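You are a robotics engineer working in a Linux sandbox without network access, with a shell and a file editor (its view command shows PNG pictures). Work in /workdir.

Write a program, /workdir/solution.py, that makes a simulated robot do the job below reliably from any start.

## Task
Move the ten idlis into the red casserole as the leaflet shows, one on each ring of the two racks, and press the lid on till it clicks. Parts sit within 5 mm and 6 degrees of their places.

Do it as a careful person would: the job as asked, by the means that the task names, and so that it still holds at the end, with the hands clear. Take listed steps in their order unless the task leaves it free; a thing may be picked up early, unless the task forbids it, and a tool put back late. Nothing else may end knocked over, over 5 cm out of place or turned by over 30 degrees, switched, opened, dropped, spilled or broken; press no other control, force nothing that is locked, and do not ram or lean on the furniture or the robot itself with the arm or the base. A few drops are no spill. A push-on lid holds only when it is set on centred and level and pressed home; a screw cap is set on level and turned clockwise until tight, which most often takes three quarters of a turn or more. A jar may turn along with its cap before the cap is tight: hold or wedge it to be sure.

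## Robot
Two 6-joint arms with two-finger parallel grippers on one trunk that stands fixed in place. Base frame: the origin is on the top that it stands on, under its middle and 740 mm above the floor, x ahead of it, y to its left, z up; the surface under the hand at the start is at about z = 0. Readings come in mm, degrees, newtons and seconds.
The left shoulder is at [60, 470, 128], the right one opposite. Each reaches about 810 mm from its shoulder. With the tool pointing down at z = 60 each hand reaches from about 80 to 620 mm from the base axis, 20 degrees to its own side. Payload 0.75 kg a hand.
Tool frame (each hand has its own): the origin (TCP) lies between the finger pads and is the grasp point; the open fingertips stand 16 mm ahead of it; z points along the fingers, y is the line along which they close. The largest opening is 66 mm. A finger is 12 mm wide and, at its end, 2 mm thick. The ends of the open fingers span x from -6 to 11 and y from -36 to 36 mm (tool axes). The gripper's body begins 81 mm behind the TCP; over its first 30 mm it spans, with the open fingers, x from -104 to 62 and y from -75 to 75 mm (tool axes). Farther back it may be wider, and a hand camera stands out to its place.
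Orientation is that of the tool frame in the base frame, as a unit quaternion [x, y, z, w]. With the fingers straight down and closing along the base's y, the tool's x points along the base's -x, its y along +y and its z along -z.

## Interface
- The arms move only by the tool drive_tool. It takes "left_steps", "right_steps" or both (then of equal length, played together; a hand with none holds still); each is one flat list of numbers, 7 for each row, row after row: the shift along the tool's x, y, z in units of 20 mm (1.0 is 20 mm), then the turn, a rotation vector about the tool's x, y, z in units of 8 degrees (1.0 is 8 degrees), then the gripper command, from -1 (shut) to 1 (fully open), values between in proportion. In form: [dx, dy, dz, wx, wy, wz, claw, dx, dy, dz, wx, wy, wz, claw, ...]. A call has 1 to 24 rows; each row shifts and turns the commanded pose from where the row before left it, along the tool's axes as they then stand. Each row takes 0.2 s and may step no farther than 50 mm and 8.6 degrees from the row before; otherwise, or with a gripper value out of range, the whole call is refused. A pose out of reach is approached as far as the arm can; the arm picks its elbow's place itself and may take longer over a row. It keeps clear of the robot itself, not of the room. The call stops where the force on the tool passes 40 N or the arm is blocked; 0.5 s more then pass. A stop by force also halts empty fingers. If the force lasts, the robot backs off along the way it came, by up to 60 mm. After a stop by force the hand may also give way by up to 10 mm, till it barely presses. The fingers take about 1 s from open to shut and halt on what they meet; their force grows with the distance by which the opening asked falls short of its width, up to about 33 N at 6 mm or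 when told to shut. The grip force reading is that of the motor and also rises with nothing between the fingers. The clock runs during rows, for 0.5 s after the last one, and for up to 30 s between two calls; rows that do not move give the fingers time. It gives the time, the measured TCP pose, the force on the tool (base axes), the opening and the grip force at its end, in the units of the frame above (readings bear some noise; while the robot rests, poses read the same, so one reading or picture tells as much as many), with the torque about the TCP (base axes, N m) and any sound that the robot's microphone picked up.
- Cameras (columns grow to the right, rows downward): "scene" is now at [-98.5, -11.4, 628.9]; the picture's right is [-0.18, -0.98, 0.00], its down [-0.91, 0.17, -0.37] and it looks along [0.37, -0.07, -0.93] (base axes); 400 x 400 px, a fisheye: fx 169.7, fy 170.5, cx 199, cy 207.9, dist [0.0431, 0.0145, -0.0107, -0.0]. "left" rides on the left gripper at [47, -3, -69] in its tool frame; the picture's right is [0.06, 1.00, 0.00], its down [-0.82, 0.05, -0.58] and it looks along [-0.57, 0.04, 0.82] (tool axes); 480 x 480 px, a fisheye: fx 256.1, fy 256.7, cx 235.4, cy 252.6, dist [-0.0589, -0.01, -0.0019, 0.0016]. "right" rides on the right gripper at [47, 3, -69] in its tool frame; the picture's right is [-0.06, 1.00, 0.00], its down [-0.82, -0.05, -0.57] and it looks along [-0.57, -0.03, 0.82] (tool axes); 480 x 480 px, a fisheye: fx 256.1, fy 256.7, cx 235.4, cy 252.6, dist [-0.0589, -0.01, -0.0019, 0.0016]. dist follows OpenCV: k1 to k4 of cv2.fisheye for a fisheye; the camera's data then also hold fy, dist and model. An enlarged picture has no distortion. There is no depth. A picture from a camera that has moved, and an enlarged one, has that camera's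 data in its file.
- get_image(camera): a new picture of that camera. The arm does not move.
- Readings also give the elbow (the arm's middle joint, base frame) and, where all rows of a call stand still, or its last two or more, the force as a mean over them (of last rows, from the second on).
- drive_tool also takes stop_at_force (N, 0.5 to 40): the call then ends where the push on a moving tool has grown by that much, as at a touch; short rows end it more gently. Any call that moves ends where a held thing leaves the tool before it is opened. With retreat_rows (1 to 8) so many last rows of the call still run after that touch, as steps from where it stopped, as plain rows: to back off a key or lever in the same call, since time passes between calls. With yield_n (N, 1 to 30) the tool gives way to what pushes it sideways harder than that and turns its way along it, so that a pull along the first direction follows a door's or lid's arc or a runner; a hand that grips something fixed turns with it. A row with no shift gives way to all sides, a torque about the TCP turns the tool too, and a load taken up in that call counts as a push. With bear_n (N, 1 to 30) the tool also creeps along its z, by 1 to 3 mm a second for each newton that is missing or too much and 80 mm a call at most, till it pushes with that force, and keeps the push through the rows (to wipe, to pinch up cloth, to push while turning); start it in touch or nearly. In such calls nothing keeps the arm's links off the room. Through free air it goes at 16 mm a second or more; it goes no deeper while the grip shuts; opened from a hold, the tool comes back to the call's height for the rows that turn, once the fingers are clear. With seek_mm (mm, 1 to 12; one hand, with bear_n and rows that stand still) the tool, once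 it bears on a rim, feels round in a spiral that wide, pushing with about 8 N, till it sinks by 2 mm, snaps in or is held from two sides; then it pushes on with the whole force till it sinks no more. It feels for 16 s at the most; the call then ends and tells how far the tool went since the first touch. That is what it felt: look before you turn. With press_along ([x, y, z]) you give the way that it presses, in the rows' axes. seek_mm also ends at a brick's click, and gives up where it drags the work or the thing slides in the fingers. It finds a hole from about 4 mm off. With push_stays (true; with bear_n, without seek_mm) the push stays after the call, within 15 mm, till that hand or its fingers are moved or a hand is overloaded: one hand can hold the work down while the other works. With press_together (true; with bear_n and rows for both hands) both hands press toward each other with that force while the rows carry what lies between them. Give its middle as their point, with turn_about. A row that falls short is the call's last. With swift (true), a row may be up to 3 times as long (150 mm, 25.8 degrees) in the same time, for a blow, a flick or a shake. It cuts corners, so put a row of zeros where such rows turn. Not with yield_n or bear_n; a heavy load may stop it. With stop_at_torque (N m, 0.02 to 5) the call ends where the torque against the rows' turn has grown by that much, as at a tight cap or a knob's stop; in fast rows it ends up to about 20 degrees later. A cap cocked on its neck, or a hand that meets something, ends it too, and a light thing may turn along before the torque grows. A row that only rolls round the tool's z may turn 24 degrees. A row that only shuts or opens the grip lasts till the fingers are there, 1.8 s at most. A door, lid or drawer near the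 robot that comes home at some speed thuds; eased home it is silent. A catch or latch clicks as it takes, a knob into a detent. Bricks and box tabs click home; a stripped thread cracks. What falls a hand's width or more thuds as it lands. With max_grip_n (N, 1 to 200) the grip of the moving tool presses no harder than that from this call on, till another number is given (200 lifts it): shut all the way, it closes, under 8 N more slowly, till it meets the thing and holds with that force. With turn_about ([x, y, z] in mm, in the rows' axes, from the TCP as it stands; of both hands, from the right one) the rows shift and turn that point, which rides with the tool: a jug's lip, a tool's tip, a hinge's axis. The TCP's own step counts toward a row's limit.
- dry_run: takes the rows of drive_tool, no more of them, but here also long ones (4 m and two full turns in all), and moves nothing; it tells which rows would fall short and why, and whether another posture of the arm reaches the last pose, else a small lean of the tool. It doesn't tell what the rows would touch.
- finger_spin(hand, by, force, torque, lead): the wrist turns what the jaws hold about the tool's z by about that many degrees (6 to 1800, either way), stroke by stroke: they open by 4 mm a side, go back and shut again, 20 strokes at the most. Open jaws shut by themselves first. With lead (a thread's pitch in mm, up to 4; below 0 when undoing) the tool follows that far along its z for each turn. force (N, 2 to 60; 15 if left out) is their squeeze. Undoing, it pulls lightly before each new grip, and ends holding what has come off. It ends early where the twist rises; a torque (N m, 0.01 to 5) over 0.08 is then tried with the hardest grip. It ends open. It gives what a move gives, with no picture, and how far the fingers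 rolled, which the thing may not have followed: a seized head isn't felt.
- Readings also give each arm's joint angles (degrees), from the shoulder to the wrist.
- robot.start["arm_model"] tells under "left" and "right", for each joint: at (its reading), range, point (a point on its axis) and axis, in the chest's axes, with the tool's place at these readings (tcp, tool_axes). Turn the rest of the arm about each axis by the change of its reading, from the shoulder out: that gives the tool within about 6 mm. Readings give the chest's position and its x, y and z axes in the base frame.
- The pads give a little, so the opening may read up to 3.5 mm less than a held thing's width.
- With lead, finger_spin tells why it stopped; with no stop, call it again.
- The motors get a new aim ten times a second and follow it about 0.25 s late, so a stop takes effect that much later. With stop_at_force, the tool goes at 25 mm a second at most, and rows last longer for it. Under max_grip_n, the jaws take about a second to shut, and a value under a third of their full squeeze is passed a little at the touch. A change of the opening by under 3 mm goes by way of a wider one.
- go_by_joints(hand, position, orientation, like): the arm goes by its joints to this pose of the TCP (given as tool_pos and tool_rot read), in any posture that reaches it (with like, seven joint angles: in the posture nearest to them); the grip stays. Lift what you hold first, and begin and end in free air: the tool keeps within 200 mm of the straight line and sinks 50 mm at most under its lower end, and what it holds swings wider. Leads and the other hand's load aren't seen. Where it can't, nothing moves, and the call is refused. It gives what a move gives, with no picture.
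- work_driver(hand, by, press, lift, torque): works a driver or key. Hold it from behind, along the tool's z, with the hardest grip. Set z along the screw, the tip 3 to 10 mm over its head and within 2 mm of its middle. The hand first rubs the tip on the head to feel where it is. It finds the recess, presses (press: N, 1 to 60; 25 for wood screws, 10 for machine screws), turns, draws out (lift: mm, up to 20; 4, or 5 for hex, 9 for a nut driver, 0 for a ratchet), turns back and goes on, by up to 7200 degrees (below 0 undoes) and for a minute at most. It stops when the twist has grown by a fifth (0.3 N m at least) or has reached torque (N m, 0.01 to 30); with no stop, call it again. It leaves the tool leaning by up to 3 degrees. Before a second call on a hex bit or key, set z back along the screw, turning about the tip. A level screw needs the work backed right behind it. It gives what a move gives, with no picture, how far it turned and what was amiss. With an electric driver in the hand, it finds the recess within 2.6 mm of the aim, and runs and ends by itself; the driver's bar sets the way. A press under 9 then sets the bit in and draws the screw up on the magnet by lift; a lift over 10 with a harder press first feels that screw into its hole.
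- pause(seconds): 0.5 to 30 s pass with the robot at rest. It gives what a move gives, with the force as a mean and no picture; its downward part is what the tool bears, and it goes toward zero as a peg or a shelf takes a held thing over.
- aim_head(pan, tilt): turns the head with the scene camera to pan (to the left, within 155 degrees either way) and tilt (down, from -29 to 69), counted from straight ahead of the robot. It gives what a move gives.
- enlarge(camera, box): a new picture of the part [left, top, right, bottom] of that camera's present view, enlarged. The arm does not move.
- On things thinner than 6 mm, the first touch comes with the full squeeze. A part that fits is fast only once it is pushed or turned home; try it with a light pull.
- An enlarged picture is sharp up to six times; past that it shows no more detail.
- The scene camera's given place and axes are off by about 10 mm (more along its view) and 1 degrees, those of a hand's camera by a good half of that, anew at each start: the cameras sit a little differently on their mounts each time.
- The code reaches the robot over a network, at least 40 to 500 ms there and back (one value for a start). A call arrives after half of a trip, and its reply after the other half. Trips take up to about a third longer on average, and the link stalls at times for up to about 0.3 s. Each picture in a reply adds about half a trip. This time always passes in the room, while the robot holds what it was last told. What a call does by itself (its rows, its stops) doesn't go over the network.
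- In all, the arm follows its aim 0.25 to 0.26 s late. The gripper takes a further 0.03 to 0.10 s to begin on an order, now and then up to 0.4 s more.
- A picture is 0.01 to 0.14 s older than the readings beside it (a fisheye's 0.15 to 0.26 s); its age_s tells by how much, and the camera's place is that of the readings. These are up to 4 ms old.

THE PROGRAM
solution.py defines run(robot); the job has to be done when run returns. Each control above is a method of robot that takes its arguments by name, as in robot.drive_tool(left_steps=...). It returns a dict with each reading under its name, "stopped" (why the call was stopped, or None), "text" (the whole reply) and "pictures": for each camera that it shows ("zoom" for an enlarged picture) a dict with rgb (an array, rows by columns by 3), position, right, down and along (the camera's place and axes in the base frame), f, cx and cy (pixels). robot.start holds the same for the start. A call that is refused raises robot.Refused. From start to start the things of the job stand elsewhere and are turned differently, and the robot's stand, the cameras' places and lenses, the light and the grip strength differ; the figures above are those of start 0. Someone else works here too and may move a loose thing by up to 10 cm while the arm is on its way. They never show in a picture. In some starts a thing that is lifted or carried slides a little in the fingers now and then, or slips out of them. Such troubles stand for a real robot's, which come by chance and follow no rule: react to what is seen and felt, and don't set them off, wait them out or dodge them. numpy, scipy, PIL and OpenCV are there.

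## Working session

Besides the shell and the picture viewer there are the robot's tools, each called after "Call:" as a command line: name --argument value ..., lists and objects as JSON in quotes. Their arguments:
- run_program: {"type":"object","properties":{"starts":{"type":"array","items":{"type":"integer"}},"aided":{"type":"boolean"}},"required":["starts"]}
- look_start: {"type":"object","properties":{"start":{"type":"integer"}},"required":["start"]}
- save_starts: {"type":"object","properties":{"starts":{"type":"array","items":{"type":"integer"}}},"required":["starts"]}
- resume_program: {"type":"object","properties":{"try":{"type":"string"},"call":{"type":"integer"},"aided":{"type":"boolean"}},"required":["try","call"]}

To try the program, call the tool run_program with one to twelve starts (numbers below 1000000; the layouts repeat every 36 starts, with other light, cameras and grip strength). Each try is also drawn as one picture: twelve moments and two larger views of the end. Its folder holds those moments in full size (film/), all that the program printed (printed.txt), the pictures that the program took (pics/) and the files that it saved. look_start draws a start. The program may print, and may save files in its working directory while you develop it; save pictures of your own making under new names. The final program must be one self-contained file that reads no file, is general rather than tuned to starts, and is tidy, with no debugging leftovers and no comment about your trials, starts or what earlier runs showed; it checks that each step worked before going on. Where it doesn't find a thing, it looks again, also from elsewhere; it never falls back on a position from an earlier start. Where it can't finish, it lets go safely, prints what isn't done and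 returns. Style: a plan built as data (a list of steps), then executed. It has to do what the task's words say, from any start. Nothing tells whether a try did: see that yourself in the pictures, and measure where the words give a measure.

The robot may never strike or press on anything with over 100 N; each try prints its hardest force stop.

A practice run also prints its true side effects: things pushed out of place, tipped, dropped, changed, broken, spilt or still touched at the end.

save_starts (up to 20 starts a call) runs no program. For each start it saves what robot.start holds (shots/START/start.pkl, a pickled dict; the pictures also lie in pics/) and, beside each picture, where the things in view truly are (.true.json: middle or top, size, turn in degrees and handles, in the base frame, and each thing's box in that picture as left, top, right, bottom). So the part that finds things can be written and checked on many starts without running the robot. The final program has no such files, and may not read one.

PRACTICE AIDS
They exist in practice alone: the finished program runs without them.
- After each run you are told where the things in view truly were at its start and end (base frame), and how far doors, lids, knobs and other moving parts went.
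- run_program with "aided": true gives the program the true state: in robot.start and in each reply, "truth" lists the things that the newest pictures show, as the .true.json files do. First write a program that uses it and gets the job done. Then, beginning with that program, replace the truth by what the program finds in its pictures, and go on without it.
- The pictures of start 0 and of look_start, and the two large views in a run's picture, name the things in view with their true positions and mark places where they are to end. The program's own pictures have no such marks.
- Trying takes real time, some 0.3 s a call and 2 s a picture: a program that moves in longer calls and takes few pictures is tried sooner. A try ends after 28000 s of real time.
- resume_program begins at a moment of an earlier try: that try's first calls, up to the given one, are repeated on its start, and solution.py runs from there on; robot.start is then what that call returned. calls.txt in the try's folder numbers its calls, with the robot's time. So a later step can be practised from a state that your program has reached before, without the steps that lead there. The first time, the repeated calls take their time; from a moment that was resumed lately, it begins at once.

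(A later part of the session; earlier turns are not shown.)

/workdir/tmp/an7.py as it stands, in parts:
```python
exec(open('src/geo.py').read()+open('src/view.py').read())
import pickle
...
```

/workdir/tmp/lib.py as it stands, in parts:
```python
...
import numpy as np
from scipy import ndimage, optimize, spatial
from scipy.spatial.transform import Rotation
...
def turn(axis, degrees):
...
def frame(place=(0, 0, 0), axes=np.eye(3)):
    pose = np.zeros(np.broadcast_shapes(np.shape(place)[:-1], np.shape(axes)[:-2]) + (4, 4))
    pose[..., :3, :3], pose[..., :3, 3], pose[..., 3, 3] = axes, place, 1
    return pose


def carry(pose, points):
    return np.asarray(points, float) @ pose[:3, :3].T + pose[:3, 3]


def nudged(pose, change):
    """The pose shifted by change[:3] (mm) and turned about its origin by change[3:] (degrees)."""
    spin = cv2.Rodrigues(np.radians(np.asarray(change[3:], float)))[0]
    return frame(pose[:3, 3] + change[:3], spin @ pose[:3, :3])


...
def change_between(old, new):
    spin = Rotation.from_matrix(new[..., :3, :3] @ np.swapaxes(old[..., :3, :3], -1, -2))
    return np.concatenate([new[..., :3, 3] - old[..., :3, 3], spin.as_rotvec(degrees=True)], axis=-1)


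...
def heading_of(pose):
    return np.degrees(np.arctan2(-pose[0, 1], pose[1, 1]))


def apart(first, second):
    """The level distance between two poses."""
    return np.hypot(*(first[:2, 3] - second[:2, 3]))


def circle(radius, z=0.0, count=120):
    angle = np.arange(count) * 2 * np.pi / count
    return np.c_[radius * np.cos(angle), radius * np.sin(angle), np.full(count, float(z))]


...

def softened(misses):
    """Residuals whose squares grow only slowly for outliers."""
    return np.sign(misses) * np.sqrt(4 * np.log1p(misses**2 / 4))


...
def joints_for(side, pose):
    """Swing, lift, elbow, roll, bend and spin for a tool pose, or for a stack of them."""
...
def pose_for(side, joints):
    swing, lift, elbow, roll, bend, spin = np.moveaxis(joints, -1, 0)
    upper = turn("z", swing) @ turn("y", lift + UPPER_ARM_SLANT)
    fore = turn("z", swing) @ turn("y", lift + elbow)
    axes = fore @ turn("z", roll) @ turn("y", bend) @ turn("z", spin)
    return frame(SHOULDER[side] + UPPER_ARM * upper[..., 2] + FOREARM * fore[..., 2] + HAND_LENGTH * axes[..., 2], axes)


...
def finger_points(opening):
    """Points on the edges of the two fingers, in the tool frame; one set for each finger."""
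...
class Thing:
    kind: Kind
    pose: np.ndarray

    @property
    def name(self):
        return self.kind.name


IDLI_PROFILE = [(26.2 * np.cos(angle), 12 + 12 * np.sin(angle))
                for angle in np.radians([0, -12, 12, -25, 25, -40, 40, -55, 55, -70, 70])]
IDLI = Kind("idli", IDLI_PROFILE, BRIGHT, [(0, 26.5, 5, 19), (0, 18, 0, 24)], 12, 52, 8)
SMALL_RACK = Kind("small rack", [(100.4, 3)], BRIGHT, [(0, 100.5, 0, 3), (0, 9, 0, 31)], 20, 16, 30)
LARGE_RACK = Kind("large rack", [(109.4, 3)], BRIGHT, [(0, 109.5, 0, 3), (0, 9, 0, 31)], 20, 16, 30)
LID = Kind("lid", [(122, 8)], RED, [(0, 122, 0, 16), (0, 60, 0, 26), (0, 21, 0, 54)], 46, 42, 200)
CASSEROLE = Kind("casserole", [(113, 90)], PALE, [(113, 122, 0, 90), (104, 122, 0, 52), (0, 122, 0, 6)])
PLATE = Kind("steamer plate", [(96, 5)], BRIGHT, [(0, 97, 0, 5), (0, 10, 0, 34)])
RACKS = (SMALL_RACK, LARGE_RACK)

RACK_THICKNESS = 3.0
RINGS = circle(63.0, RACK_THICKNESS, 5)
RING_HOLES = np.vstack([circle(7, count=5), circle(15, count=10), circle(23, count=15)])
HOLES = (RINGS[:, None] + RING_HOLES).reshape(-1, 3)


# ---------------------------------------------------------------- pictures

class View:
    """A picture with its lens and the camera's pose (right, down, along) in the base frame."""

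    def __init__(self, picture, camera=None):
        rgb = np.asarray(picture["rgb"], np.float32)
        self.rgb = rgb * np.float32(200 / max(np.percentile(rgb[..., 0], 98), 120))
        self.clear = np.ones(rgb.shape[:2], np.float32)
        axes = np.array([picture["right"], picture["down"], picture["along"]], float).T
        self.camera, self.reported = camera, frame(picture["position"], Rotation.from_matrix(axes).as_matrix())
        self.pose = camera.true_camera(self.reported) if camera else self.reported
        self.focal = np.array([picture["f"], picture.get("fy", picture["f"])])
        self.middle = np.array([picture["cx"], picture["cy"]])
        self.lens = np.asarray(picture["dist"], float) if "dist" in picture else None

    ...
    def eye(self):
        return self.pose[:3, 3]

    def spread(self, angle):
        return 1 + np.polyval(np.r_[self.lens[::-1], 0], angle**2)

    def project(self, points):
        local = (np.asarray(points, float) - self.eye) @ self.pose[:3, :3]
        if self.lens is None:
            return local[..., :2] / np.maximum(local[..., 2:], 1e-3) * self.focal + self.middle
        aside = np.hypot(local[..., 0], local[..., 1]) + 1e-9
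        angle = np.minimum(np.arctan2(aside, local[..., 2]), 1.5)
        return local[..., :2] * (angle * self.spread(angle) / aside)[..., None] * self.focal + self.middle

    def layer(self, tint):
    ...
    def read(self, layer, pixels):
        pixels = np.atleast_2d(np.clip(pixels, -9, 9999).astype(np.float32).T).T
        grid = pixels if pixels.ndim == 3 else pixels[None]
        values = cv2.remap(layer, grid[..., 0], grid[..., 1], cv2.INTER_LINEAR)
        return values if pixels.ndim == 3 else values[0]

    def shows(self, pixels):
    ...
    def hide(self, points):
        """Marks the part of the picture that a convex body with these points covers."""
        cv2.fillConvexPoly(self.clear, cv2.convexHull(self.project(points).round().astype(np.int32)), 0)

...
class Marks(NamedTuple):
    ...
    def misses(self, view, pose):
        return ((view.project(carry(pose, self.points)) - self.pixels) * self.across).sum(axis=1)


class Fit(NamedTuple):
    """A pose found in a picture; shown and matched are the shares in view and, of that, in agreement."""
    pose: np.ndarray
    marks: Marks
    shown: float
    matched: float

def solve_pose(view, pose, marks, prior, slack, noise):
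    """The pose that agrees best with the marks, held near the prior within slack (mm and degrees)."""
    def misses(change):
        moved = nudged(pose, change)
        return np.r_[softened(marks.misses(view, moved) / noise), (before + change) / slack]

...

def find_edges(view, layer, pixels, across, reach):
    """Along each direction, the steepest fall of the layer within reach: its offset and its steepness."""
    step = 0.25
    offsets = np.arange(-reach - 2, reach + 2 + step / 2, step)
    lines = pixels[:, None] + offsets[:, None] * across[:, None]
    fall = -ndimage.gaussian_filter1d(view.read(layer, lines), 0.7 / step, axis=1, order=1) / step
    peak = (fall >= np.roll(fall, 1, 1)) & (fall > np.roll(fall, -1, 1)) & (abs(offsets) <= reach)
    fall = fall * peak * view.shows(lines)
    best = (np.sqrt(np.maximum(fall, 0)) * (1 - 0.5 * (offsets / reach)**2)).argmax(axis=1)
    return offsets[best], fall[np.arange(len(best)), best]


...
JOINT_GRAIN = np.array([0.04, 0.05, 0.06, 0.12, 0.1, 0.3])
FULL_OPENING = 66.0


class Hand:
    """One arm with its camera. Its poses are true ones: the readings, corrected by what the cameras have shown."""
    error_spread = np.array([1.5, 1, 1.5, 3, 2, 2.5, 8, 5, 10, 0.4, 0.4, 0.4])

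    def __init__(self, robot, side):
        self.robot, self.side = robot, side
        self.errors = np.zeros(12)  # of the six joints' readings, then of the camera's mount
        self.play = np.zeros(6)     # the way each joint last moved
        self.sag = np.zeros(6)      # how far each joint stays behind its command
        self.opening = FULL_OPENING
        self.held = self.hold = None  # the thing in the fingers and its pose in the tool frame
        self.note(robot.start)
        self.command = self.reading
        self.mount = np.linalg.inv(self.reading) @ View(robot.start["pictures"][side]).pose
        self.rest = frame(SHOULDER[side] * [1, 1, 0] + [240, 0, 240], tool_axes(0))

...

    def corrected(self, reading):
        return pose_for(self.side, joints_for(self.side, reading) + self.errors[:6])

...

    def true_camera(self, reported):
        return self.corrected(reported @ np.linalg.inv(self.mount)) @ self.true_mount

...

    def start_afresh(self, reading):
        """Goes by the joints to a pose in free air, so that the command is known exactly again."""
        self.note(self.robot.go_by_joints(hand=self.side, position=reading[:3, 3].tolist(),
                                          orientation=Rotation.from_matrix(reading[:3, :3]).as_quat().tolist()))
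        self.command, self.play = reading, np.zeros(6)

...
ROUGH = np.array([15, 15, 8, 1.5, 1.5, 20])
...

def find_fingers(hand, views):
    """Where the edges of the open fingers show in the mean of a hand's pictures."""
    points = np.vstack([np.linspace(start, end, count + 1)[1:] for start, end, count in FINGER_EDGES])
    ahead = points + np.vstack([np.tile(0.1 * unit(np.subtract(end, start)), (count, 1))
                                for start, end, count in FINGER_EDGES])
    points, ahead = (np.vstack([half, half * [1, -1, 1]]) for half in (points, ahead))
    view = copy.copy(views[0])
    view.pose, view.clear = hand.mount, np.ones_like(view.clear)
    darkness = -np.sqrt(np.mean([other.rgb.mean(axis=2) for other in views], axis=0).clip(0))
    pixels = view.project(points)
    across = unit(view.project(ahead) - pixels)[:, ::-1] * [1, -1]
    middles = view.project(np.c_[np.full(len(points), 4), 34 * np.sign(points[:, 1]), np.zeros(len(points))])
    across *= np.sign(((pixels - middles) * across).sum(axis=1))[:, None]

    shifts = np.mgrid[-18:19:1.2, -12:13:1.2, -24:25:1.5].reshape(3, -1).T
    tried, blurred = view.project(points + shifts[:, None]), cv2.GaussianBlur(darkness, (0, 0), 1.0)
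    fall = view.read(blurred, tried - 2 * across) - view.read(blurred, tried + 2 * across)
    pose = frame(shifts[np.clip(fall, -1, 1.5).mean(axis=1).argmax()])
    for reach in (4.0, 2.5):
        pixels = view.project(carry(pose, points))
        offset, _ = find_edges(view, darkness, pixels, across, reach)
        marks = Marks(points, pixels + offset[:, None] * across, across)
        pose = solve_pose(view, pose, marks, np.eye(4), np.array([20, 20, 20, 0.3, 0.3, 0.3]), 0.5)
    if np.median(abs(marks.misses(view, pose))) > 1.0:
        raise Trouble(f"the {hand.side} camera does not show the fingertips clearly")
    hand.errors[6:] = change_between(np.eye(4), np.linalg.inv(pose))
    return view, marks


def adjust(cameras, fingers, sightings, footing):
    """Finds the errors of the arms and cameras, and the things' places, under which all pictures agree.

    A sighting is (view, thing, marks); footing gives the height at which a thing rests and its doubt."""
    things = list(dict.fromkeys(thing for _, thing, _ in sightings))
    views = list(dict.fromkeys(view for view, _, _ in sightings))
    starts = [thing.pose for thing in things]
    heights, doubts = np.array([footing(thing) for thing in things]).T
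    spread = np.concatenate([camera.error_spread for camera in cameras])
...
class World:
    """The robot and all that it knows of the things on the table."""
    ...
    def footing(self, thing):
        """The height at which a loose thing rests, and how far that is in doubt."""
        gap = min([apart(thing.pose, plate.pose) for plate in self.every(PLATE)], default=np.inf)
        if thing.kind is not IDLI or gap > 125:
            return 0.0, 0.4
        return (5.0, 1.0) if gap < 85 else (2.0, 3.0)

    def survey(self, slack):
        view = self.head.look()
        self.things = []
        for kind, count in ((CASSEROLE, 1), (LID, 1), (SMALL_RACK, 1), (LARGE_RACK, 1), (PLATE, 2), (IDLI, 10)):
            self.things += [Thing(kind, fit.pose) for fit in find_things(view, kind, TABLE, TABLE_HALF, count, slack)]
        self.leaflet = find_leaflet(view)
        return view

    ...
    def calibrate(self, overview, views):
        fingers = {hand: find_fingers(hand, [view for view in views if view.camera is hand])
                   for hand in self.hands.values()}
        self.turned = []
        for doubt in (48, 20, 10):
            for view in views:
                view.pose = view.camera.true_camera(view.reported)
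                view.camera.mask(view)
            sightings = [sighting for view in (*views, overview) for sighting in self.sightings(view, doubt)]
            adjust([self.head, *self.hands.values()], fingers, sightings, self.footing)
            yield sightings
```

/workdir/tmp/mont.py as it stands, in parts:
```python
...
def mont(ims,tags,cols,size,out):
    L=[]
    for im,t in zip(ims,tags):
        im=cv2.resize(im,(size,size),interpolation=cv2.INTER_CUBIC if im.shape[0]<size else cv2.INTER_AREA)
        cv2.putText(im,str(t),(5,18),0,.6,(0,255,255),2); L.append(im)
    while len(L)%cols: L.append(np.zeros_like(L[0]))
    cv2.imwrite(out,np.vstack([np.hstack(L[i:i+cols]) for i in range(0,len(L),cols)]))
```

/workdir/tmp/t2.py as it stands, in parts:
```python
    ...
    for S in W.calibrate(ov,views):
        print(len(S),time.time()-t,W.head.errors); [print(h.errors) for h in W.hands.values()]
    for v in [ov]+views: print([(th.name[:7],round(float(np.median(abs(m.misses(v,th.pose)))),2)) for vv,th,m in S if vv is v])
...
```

```bash
cd /workdir && python - <<'EOF'
import re
s=open('src/geo.py').read()
s=s.replace('''def softened(misses):
    """Residuals whose squares grow only slowly for outliers."""
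    return np.sign(misses) * np.sqrt(4 * np.log1p(misses**2 / 4))
''','''def trust(misses, noise):
    """Weights for a least-squares fit that pays little heed to outliers."""
    return 1 / (noise**2 + misses**2 / 4)
''')
s=s.replace("from scipy import ndimage, optimize, spatial","from scipy import ndimage, spatial")
open('src/geo.py','w').write(s)

s=open('src/view.py').read()
s=s.replace('''    def spread(self, angle):
        return 1 + np.polyval(np.r_[self.lens[::-1], 0], angle**2)

''','')
s=s.replace('''        return local[..., :2] * (angle * self.spread(angle) / aside)[..., None] * self.focal + self.middle
''','''        square, (k1, k2, k3, k4) = angle**2, self.lens
        bent = angle * (1 + square * (k1 + square * (k2 + square * (k3 + square * k4))))
        return local[..., :2] * (bent / aside)[..., None] * self.focal + self.middle
''')
s=s.replace('''        pixels = np.atleast_2d(np.clip(pixels, -9, 9999).astype(np.float32).T).T
        grid = pixels if pixels.ndim == 3 else pixels[None]
        values = cv2.remap(layer, grid[..., 0], grid[..., 1], cv2.INTER_LINEAR)
        return values if pixels.ndim == 3 else values[0]
''','''        grid = np.float32(pixels if pixels.ndim == 3 else pixels[None]).clip(-9, 9999)
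        values = cv2.remap(layer, grid, None, cv2.INTER_LINEAR)
        return values if pixels.ndim == 3 else values[0]
''')
s=s.replace('''        return ((view.project(carry(pose, self.points)) - self.pixels) * self.across).sum(axis=1)
''','''        return ((view.project(carry(pose, self.points)) - self.pixels) * self.across).sum(axis=1)

    def slopes(self, view, pose):
        """How the misses change as the pose is nudged."""
        points = carry(pose, self.points)
        shifted = view.project(points + 0.1 * np.eye(3)[:, None]) - view.project(points)
        slope = (shifted * self.across).sum(axis=2).T / 0.1
        return np.c_[slope, np.radians(np.cross(points - pose[:3, 3], slope))]
''')
a=s.index("    def misses(change):"); b=s.index("def find_edges")
s=s[:a]+'''    slopes, stiffness = marks.slopes(view, pose), 1 / np.square(slack)
    first, before, change = marks.misses(view, pose), change_between(prior, pose), np.zeros(6)
    for softness in (4, 2, 1, 1, 1, 1):
        weighted = slopes.T * trust(first + slopes @ change, softness * noise)
        change = -np.linalg.solve(weighted @ slopes + np.diag(stiffness), weighted @ first + stiffness * before)
    return nudged(pose, change)


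'''+s[b:]
open('src/view.py','w').write(s)

s=open('src/calib.py').read()
s=s.replace('''def find_fingers(hand, views):
    """Where the edges of the open fingers show in the mean of a hand's pictures."""''','''def find_mount(hand, views):
    """The camera's pose on the gripper, from the edges of the open fingers in the mean of its pictures."""''')
s=s.replace("view.pose, view.clear = hand.mount,","view.pose, view.clear = hand.given_mount,")
s=s.replace('''    hand.errors[6:] = change_between(np.eye(4), np.linalg.inv(pose))
    return view, marks
''','''    return np.linalg.inv(pose) @ hand.given_mount
''')
a=s.index("def adjust")
s=s[:a]+'''def adjust(cameras, sightings, footing):
    """Finds the errors of the arms and cameras, and the things' places, under which all pictures agree.

    A sighting is (view, thing, marks); footing gives the height at which a thing rests and its doubt."""
    things = list(dict.fromkeys(thing for _, thing, _ in sightings))
    sizes = [len(camera.errors) for camera in cameras] + [6] * len(things)
    part = {owner: np.arange(end - size, end) for owner, size, end in zip(cameras + things, sizes, np.cumsum(sizes))}
    for softness in (16, 8, 4, 2, 1, 1):
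        off, spread, probes = np.zeros(sum(sizes)), np.ones(sum(sizes)), {}
        for camera in cameras:
            off[part[camera]], spread[part[camera]] = camera.errors, camera.error_spread
        for thing in things:
            height, doubt = footing(thing)
            off[part[thing]] = change_between(level(thing.pose, height), thing.pose)
            spread[part[thing]] = [50, 50, doubt, 0.1, 0.1, 5 if thing.kind in RACKS else 0.1]
        normal, pull = np.diag(1 / spread**2), off / spread**2
        for view, thing, marks in sightings:
            camera = view.camera
            if view not in probes:
                view.pose = camera.true_camera(view.reported, camera.errors)
                tried = camera.errors + 0.01 * np.eye(len(camera.errors))
                probes[view] = view.pose @ np.linalg.inv([camera.true_camera(view.reported, e) for e in tried])
            misses, slopes = marks.misses(view, thing.pose), marks.slopes(view, thing.pose)
            slopes = np.c_[slopes @ change_between(thing.pose, probes[view] @ thing.pose).T / 0.01, slopes]
            weighted = slopes.T * trust(misses, 0.6 * softness) * softness**2 * 12 / len(misses)
            both = np.r_[part[camera], part[thing]]
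            normal[np.ix_(both, both)] += weighted @ slopes
            pull[both] += weighted @ misses
        step = -np.linalg.solve(normal, pull)
        for camera in cameras:
            camera.errors = camera.errors + step[part[camera]]
        for thing in things:
            thing.pose = nudged(thing.pose, step[part[thing]])
'''
open('src/calib.py','w').write(s)

s=open('src/geo.py').read()
s=s.replace('''def apart(''','''def level(pose, height):
    """The pose set upright at a height."""
    return frame([*pose[:2, 3], height], turn("z", heading_of(pose)))


def apart(''')
open('src/geo.py','w').write(s)

s=open('src/view.py').read()
s=s.replace("camera.true_camera(self.reported) if camera","camera.true_camera(self.reported, camera.errors) if camera")
open('src/view.py','w').write(s)
s=open('src/sight.py').read()
s=s.replace('''    def true_camera(self, reported):
        return nudged(reported, self.errors)''','''    def true_camera(self, reported, errors):
        return nudged(reported, errors)''')
open('src/sight.py','w').write(s)

s=open('src/hand.py').read()
s=s.replace("np.array([1.5, 1, 1.5, 3, 2, 2.5, 8, 5, 10, 0.4, 0.4, 0.4])","np.array([1.5, 1, 1.5, 3, 2, 2.5, 0.4, 0.4, 0.4])")
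s=s.replace("self.errors = np.zeros(12)  # of the six joints' readings, then of the camera's mount","self.errors = np.zeros(9)   # of the six joints' readings, then of the camera's aim")
s=s.replace("        self.mount = np.linalg.inv(self.reading)","        self.mount = self.given_mount = np.linalg.inv(self.reading)")
a=s.index("    def corrected"); b=s.index("    def start_afresh")
s=s[:a]+'''    @property
    def pose(self):
        return pose_for(self.side, joints_for(self.side, self.reading) + self.errors[:6])

    def true_mount(self, errors):
        return nudged(FINGERTIPS, np.r_[0, 0, 0, errors[6:]]) @ np.linalg.inv(FINGERTIPS) @ self.mount

    def true_camera(self, reported, errors):
        joints = joints_for(self.side, reported @ np.linalg.inv(self.given_mount))
        return pose_for(self.side, joints + errors[:6]) @ self.true_mount(errors)

    def look(self):
        view = View(self.robot.get_image(camera=self.side)["pictures"][self.side], self)
        self.place_view(view)
        return view

    def place_view(self, view):
        """Gives a view its true pose and marks what the fingers and the rim of the lens hide in it."""
        view.pose = self.true_camera(view.reported, self.errors)
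        view.tool = view.pose @ np.linalg.inv(self.true_mount(self.errors))
        rows, columns = np.indices(view.clear.shape)
        view.clear = np.float32(np.hypot(columns - view.middle[0], rows - view.middle[1]) < view.focal[0])
        for finger in finger_points(self.width - 1.5):
            view.hide(carry(view.tool, finger))

'''+s[b:]
s=s.replace("FULL_OPENING = 66.0\n","FULL_OPENING = 66.0\nFINGERTIPS = frame([4, 0, 16])\n")
open('src/hand.py','w').write(s)

s=open('src/world.py').read()
a=s.index("        fingers = {hand")
s=s[:a]+'''        for hand in self.hands.values():
            hand.mount = find_mount(hand, [view for view in views if view.camera is hand])
        self.turned = []
        for doubt in (48, 20, 10):
            for view in views:
                view.camera.place_view(view)
            sightings = [sighting for view in (*views, overview) for sighting in self.sightings(view, doubt)]
            adjust([self.head, *self.hands.values()], sightings, self.footing)
            yield sightings
'''
open('src/world.py','w').write(s)
EOF
cat src/{geo,kinds,view,hand,sight,calib,world}.py > tmp/lib.py && sed -i -e '1s/.*/from lib import */' -e 's/h.errors)/h.errors,change_between(h.given_mount,h.mount))/' tmp/t2.py && python tmp/t2.py | grep -v "^    "
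```

```text
survey 3.633511543273926 ['casserole', 'lid', 'small rack', 'large rack', 'steamer plate', 'steamer plate', 'idli', 'idli', 'idli', 'idli', 'idli', 'idli', 'idli', 'idli', 'idli', 'idli'] [ 660. -175.] -2.0
33 8.402744770050049 [ 1.72 -3.68 -0.79  0.81 -0.31  0.86]
[ 0.72  0.38 -0.12 -3.69 -0.91  0.48 -0.23 -0.67 -0.01] [  4.53   1.48 -10.91   0.34   0.51   0.01]
[ 0.32 -0.55  0.89 -0.84 -1.17 -0.53 -0.24 -0.68 -0.03] [ 6.81 -2.06 -3.37 -0.06  0.77  0.  ]
40 12.256024599075317 [ 3.35 -4.09  0.09  0.81 -0.17  0.9 ]
[ 0.67  0.11  0.15 -3.66 -1.13  0.4  -0.28 -0.83 -0.01] [  4.53   1.48 -10.91   0.34   0.51   0.01]
[ 0.22 -0.41  0.69 -0.73 -1.   -1.32 -0.36 -0.72 -0.1 ] [ 6.81 -2.06 -3.37 -0.06  0.77  0.  ]
40 17.091276168823242 [ 3.29 -3.94  0.23  0.81 -0.18  0.9 ]
[ 0.72 -0.03  0.3  -3.67 -1.25  0.42 -0.28 -0.83 -0.01] [  4.53   1.48 -10.91   0.34   0.51   0.01]
[ 0.22 -0.4   0.67 -0.73 -1.01 -1.31 -0.36 -0.73 -0.1 ] [ 6.81 -2.06 -3.37 -0.06  0.77  0.  ]
[('cassero', 0.77), ('lid', 0.5), ('small r', 0.25), ('large r', 0.46), ('idli', 0.43), ('idli', 0.4), ('idli', 0.49), ('idli', 0.42), ('idli', 0.47), ('idli', 0.44), ('idli', 0.57), ('idli', 0.27), ('idli', 0.22), ('idli', 0.2)]
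[('lid', 1.2)]
[('small r', 0.45)]
[('cassero', 0.49), ('small r', 0.2)]
[('large r', 0.27)]
[('small r', 0.16)]
[('cassero', 0.93)]
[('idli', 0.88), ('idli', 0.46), ('idli', 0.36)]
[('idli', 0.65), ('idli', 1.13), ('idli', 0.31), ('idli', 0.41)]
[('idli', 0.77), ('idli', 1.09), ('idli', 0.54), ('idli', 0.63)]
[('idli', 0.85), ('idli', 0.83), ('idli', 0.47)]
[('idli', 0.39), ('idli', 0.9), ('idli', 0.52)]
[('idli', 0.63), ('idli', 0.48)]
survey 3.9569387435913086 ['casserole', 'lid', 'small rack', 'large rack', 'steamer plate', 'steamer plate', 'idli', 'idli', 'idli', 'idli', 'idli', 'idli', 'idli', 'idli', 'idli', 'idli'] [ 645. -165.] 4.0
34 9.086973428726196 [11.65 -3.14 -0.78  0.19 -0.22  0.99]
[-0.66  0.51 -0.47  1.7   0.79  1.5   0.54 -0.84  0.09] [ 1.08  3.29  0.27 -0.29  0.31  0.36]
[ 2.03 -0.48  0.53 -3.79 -1.82  0.31  0.47 -0.54  0.  ] [ 3.21 -1.88 -3.19 -0.33  0.59  0.17]
39 14.032258987426758 [11.15 -0.51 -2.8   0.11 -0.38  1.01]
[-0.4   0.53 -0.54  1.55  0.87  1.86  0.26 -0.92  0.09] [ 1.08  3.29  0.27 -0.29  0.31  0.36]
[ 2.19 -0.38  0.45 -3.74 -2.08 -2.74 -0.11 -0.62 -0.08] [ 3.21 -1.88 -3.19 -0.33  0.59  0.17]
39 18.17508053779602 [11.04 -0.26 -2.88  0.09 -0.4   1.01]
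[-0.39  0.53 -0.54  1.55  0.87  1.85  0.27 -0.94  0.09] [ 1.08  3.29  0.27 -0.29  0.31  0.36]
[ 2.2  -0.42  0.45 -3.76 -2.09 -2.75 -0.11 -0.61 -0.08] [ 3.21 -1.88 -3.19 -0.33  0.59  0.17]
[('cassero', 0.7), ('lid', 0.78), ('small r', 0.99), ('large r', 0.4), ('idli', 0.43), ('idli', 0.4), ('idli', 0.45), ('idli', 0.44), ('idli', 0.64), ('idli', 0.62), ('idli', 0.54), ('idli', 0.86), ('idli', 0.28), ('idli', 0.21)]
[('lid', 0.56)]
[('small r', 0.29)]
[('small r', 0.48)]
[('large r', 0.49)]
[('lid', 0.28), ('small r', 0.19)]
[('cassero', 0.64)]
[('idli', 0.61), ('idli', 0.88), ('idli', 1.09), ('idli', 0.98), ('idli', 0.51)]
[('idli', 0.23), ('idli', 1.36), ('idli', 0.31), ('idli', 0.83)]
[('idli', 1.08), ('idli', 0.66), ('idli', 0.99), ('idli', 0.47)]
[('idli', 1.07), ('idli', 0.45)]
[('idli', 0.49), ('idli', 0.68)]
[('idli', 0.53)]
```

```bash
cd /workdir && python - <<'EOF'
s=open('src/calib.py').read()
s=s.replace("    return np.linalg.inv(pose) @ hand.given_mount\n","    return frame(FINGERTIPS[:3, 3] - carry(pose, FINGERTIPS[:3, 3])) @ hand.given_mount\n")
open('src/calib.py','w').write(s)
EOF
cat src/{geo,kinds,view,hand,sight,calib,world}.py > tmp/lib.py; cat > tmp/t3.py <<'EOF'
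from lib import *
import pickle,time,sys
np.set_printoptions(suppress=True,linewidth=200,precision=2)
class R: pass
def load(s):
    L=pickle.load(open(f'runs/009_start{s}/log.pkl','rb'))['log']
    r=R(); r.start=pickle.load(open(f'shots/{s}/start.pkl','rb')); Z=iter([L[2],L[0],L[3],L[1]])
    r.enlarge=lambda **k:{'pictures':{'zoom':next(Z)['pic']}}
    W=World(r); ov=W.survey(ROUGH); views=[]
    for e in L[5:]:
        r.get_image=lambda camera:{'pictures':{camera:e['pic']}}; views.append(W.hands[e['h']].look())
    for S in W.calibrate(ov,views): pass
    return W,ov,views,S
if __name__=='__main__':
  ims=[]
  for s in (0,1):
    W,ov,views,S=load(s)
    for name,sel in (('scene',lambda v:v is ov),('hand',lambda v:v is not ov)):
        Z=[];E=[];D=[]
        for v,t,m in S:
            if t.kind is IDLI and sel(v):
                sc=v.focal[0]/np.linalg.norm(t.pose[:3,3]-v.eye); Z+=list(m.points[:,2]); E+=list(-m.misses(v,t.pose)/sc)
        Z,E=np.array(Z),np.array(E)
        print(name,[(round(z,1),int((abs(Z-z)<.1).sum()),round(np.median(E[abs(Z-z)<.1]),2)) for z in np.unique(Z.round(1))])
    for h in W.hands.values(): print(h.errors)
    for v,t,m in S:
        if t.kind in (LID,CASSEROLE):
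            im=np.clip(v.rgb,0,255).astype(np.uint8)[...,::-1].copy(); im=cv2.resize(im,None,fx=3,fy=3,interpolation=cv2.INTER_CUBIC)
            for r,z in ([(122,0),(122,8),(21,54)] if t.kind is LID else [(122,0),(122,90),(113,90),(104,52)]):
                for u in v.project(carry(t.pose,circle(r,z,90))): cv2.circle(im,tuple((u*3+1).round().astype(int)),2,(255,255,0),-1)
            c=(v.project(t.pose[:3,3]+[0,0,30])*3).astype(int); h=int(1.25*122*3*v.focal[0]/np.linalg.norm(t.pose[:3,3]+[0,0,40]-v.eye)*(1.3 if v is ov else 1))
            im=cv2.getRectSubPix(im,(2*h,2*h),tuple(c.astype(float))); ims.append(im)
  sys.path.insert(0,'tmp'); from mont import mont
  mont(ims[:9],range(9),3,600,'tmp/a.png')
EOF
python tmp/t3.py
```

```text
scene [(np.float64(6.9), 70, np.float64(0.38)), (np.float64(9.5), 188, np.float64(0.6)), (np.float64(12.0), 182, np.float64(0.6)), (np.float64(14.5), 196, np.float64(0.62)), (np.float64(17.1), 84, np.float64(0.96))]
hand [(np.float64(4.3), 11, np.float64(-2.22)), (np.float64(6.9), 85, np.float64(0.53)), (np.float64(9.5), 262, np.float64(0.75)), (np.float64(12.0), 380, np.float64(0.49)), (np.float64(14.5), 344, np.float64(0.48)), (np.float64(17.1), 111, np.float64(0.32)), (np.float64(19.7), 37, np.float64(-0.03)), (np.float64(21.8), 5, np.float64(-0.34))]
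[ 0.72 -0.02  0.3  -3.68 -1.25  0.42  0.07 -0.33 -0.01]
[ 0.23 -0.4   0.69 -0.74 -1.02 -1.29 -0.41  0.02 -0.1 ]
scene [(np.float64(6.9), 62, np.float64(0.99)), (np.float64(9.5), 183, np.float64(0.62)), (np.float64(12.0), 201, np.float64(0.58)), (np.float64(14.5), 195, np.float64(0.59)), (np.float64(17.1), 79, np.float64(1.0))]
hand [(np.float64(4.3), 9, np.float64(-1.37)), (np.float64(6.9), 98, np.float64(0.96)), (np.float64(9.5), 238, np.float64(1.02)), (np.float64(12.0), 330, np.float64(0.57)), (np.float64(14.5), 296, np.float64(0.43)), (np.float64(17.1), 133, np.float64(0.45)), (np.float64(19.7), 26, np.float64(0.39))]
[-0.4   0.54 -0.55  1.56  0.89  2.19 -0.   -0.65  0.1 ]
[ 2.21 -0.42  0.46 -3.76 -2.1  -2.57 -0.42 -0.05 -0.08]
```

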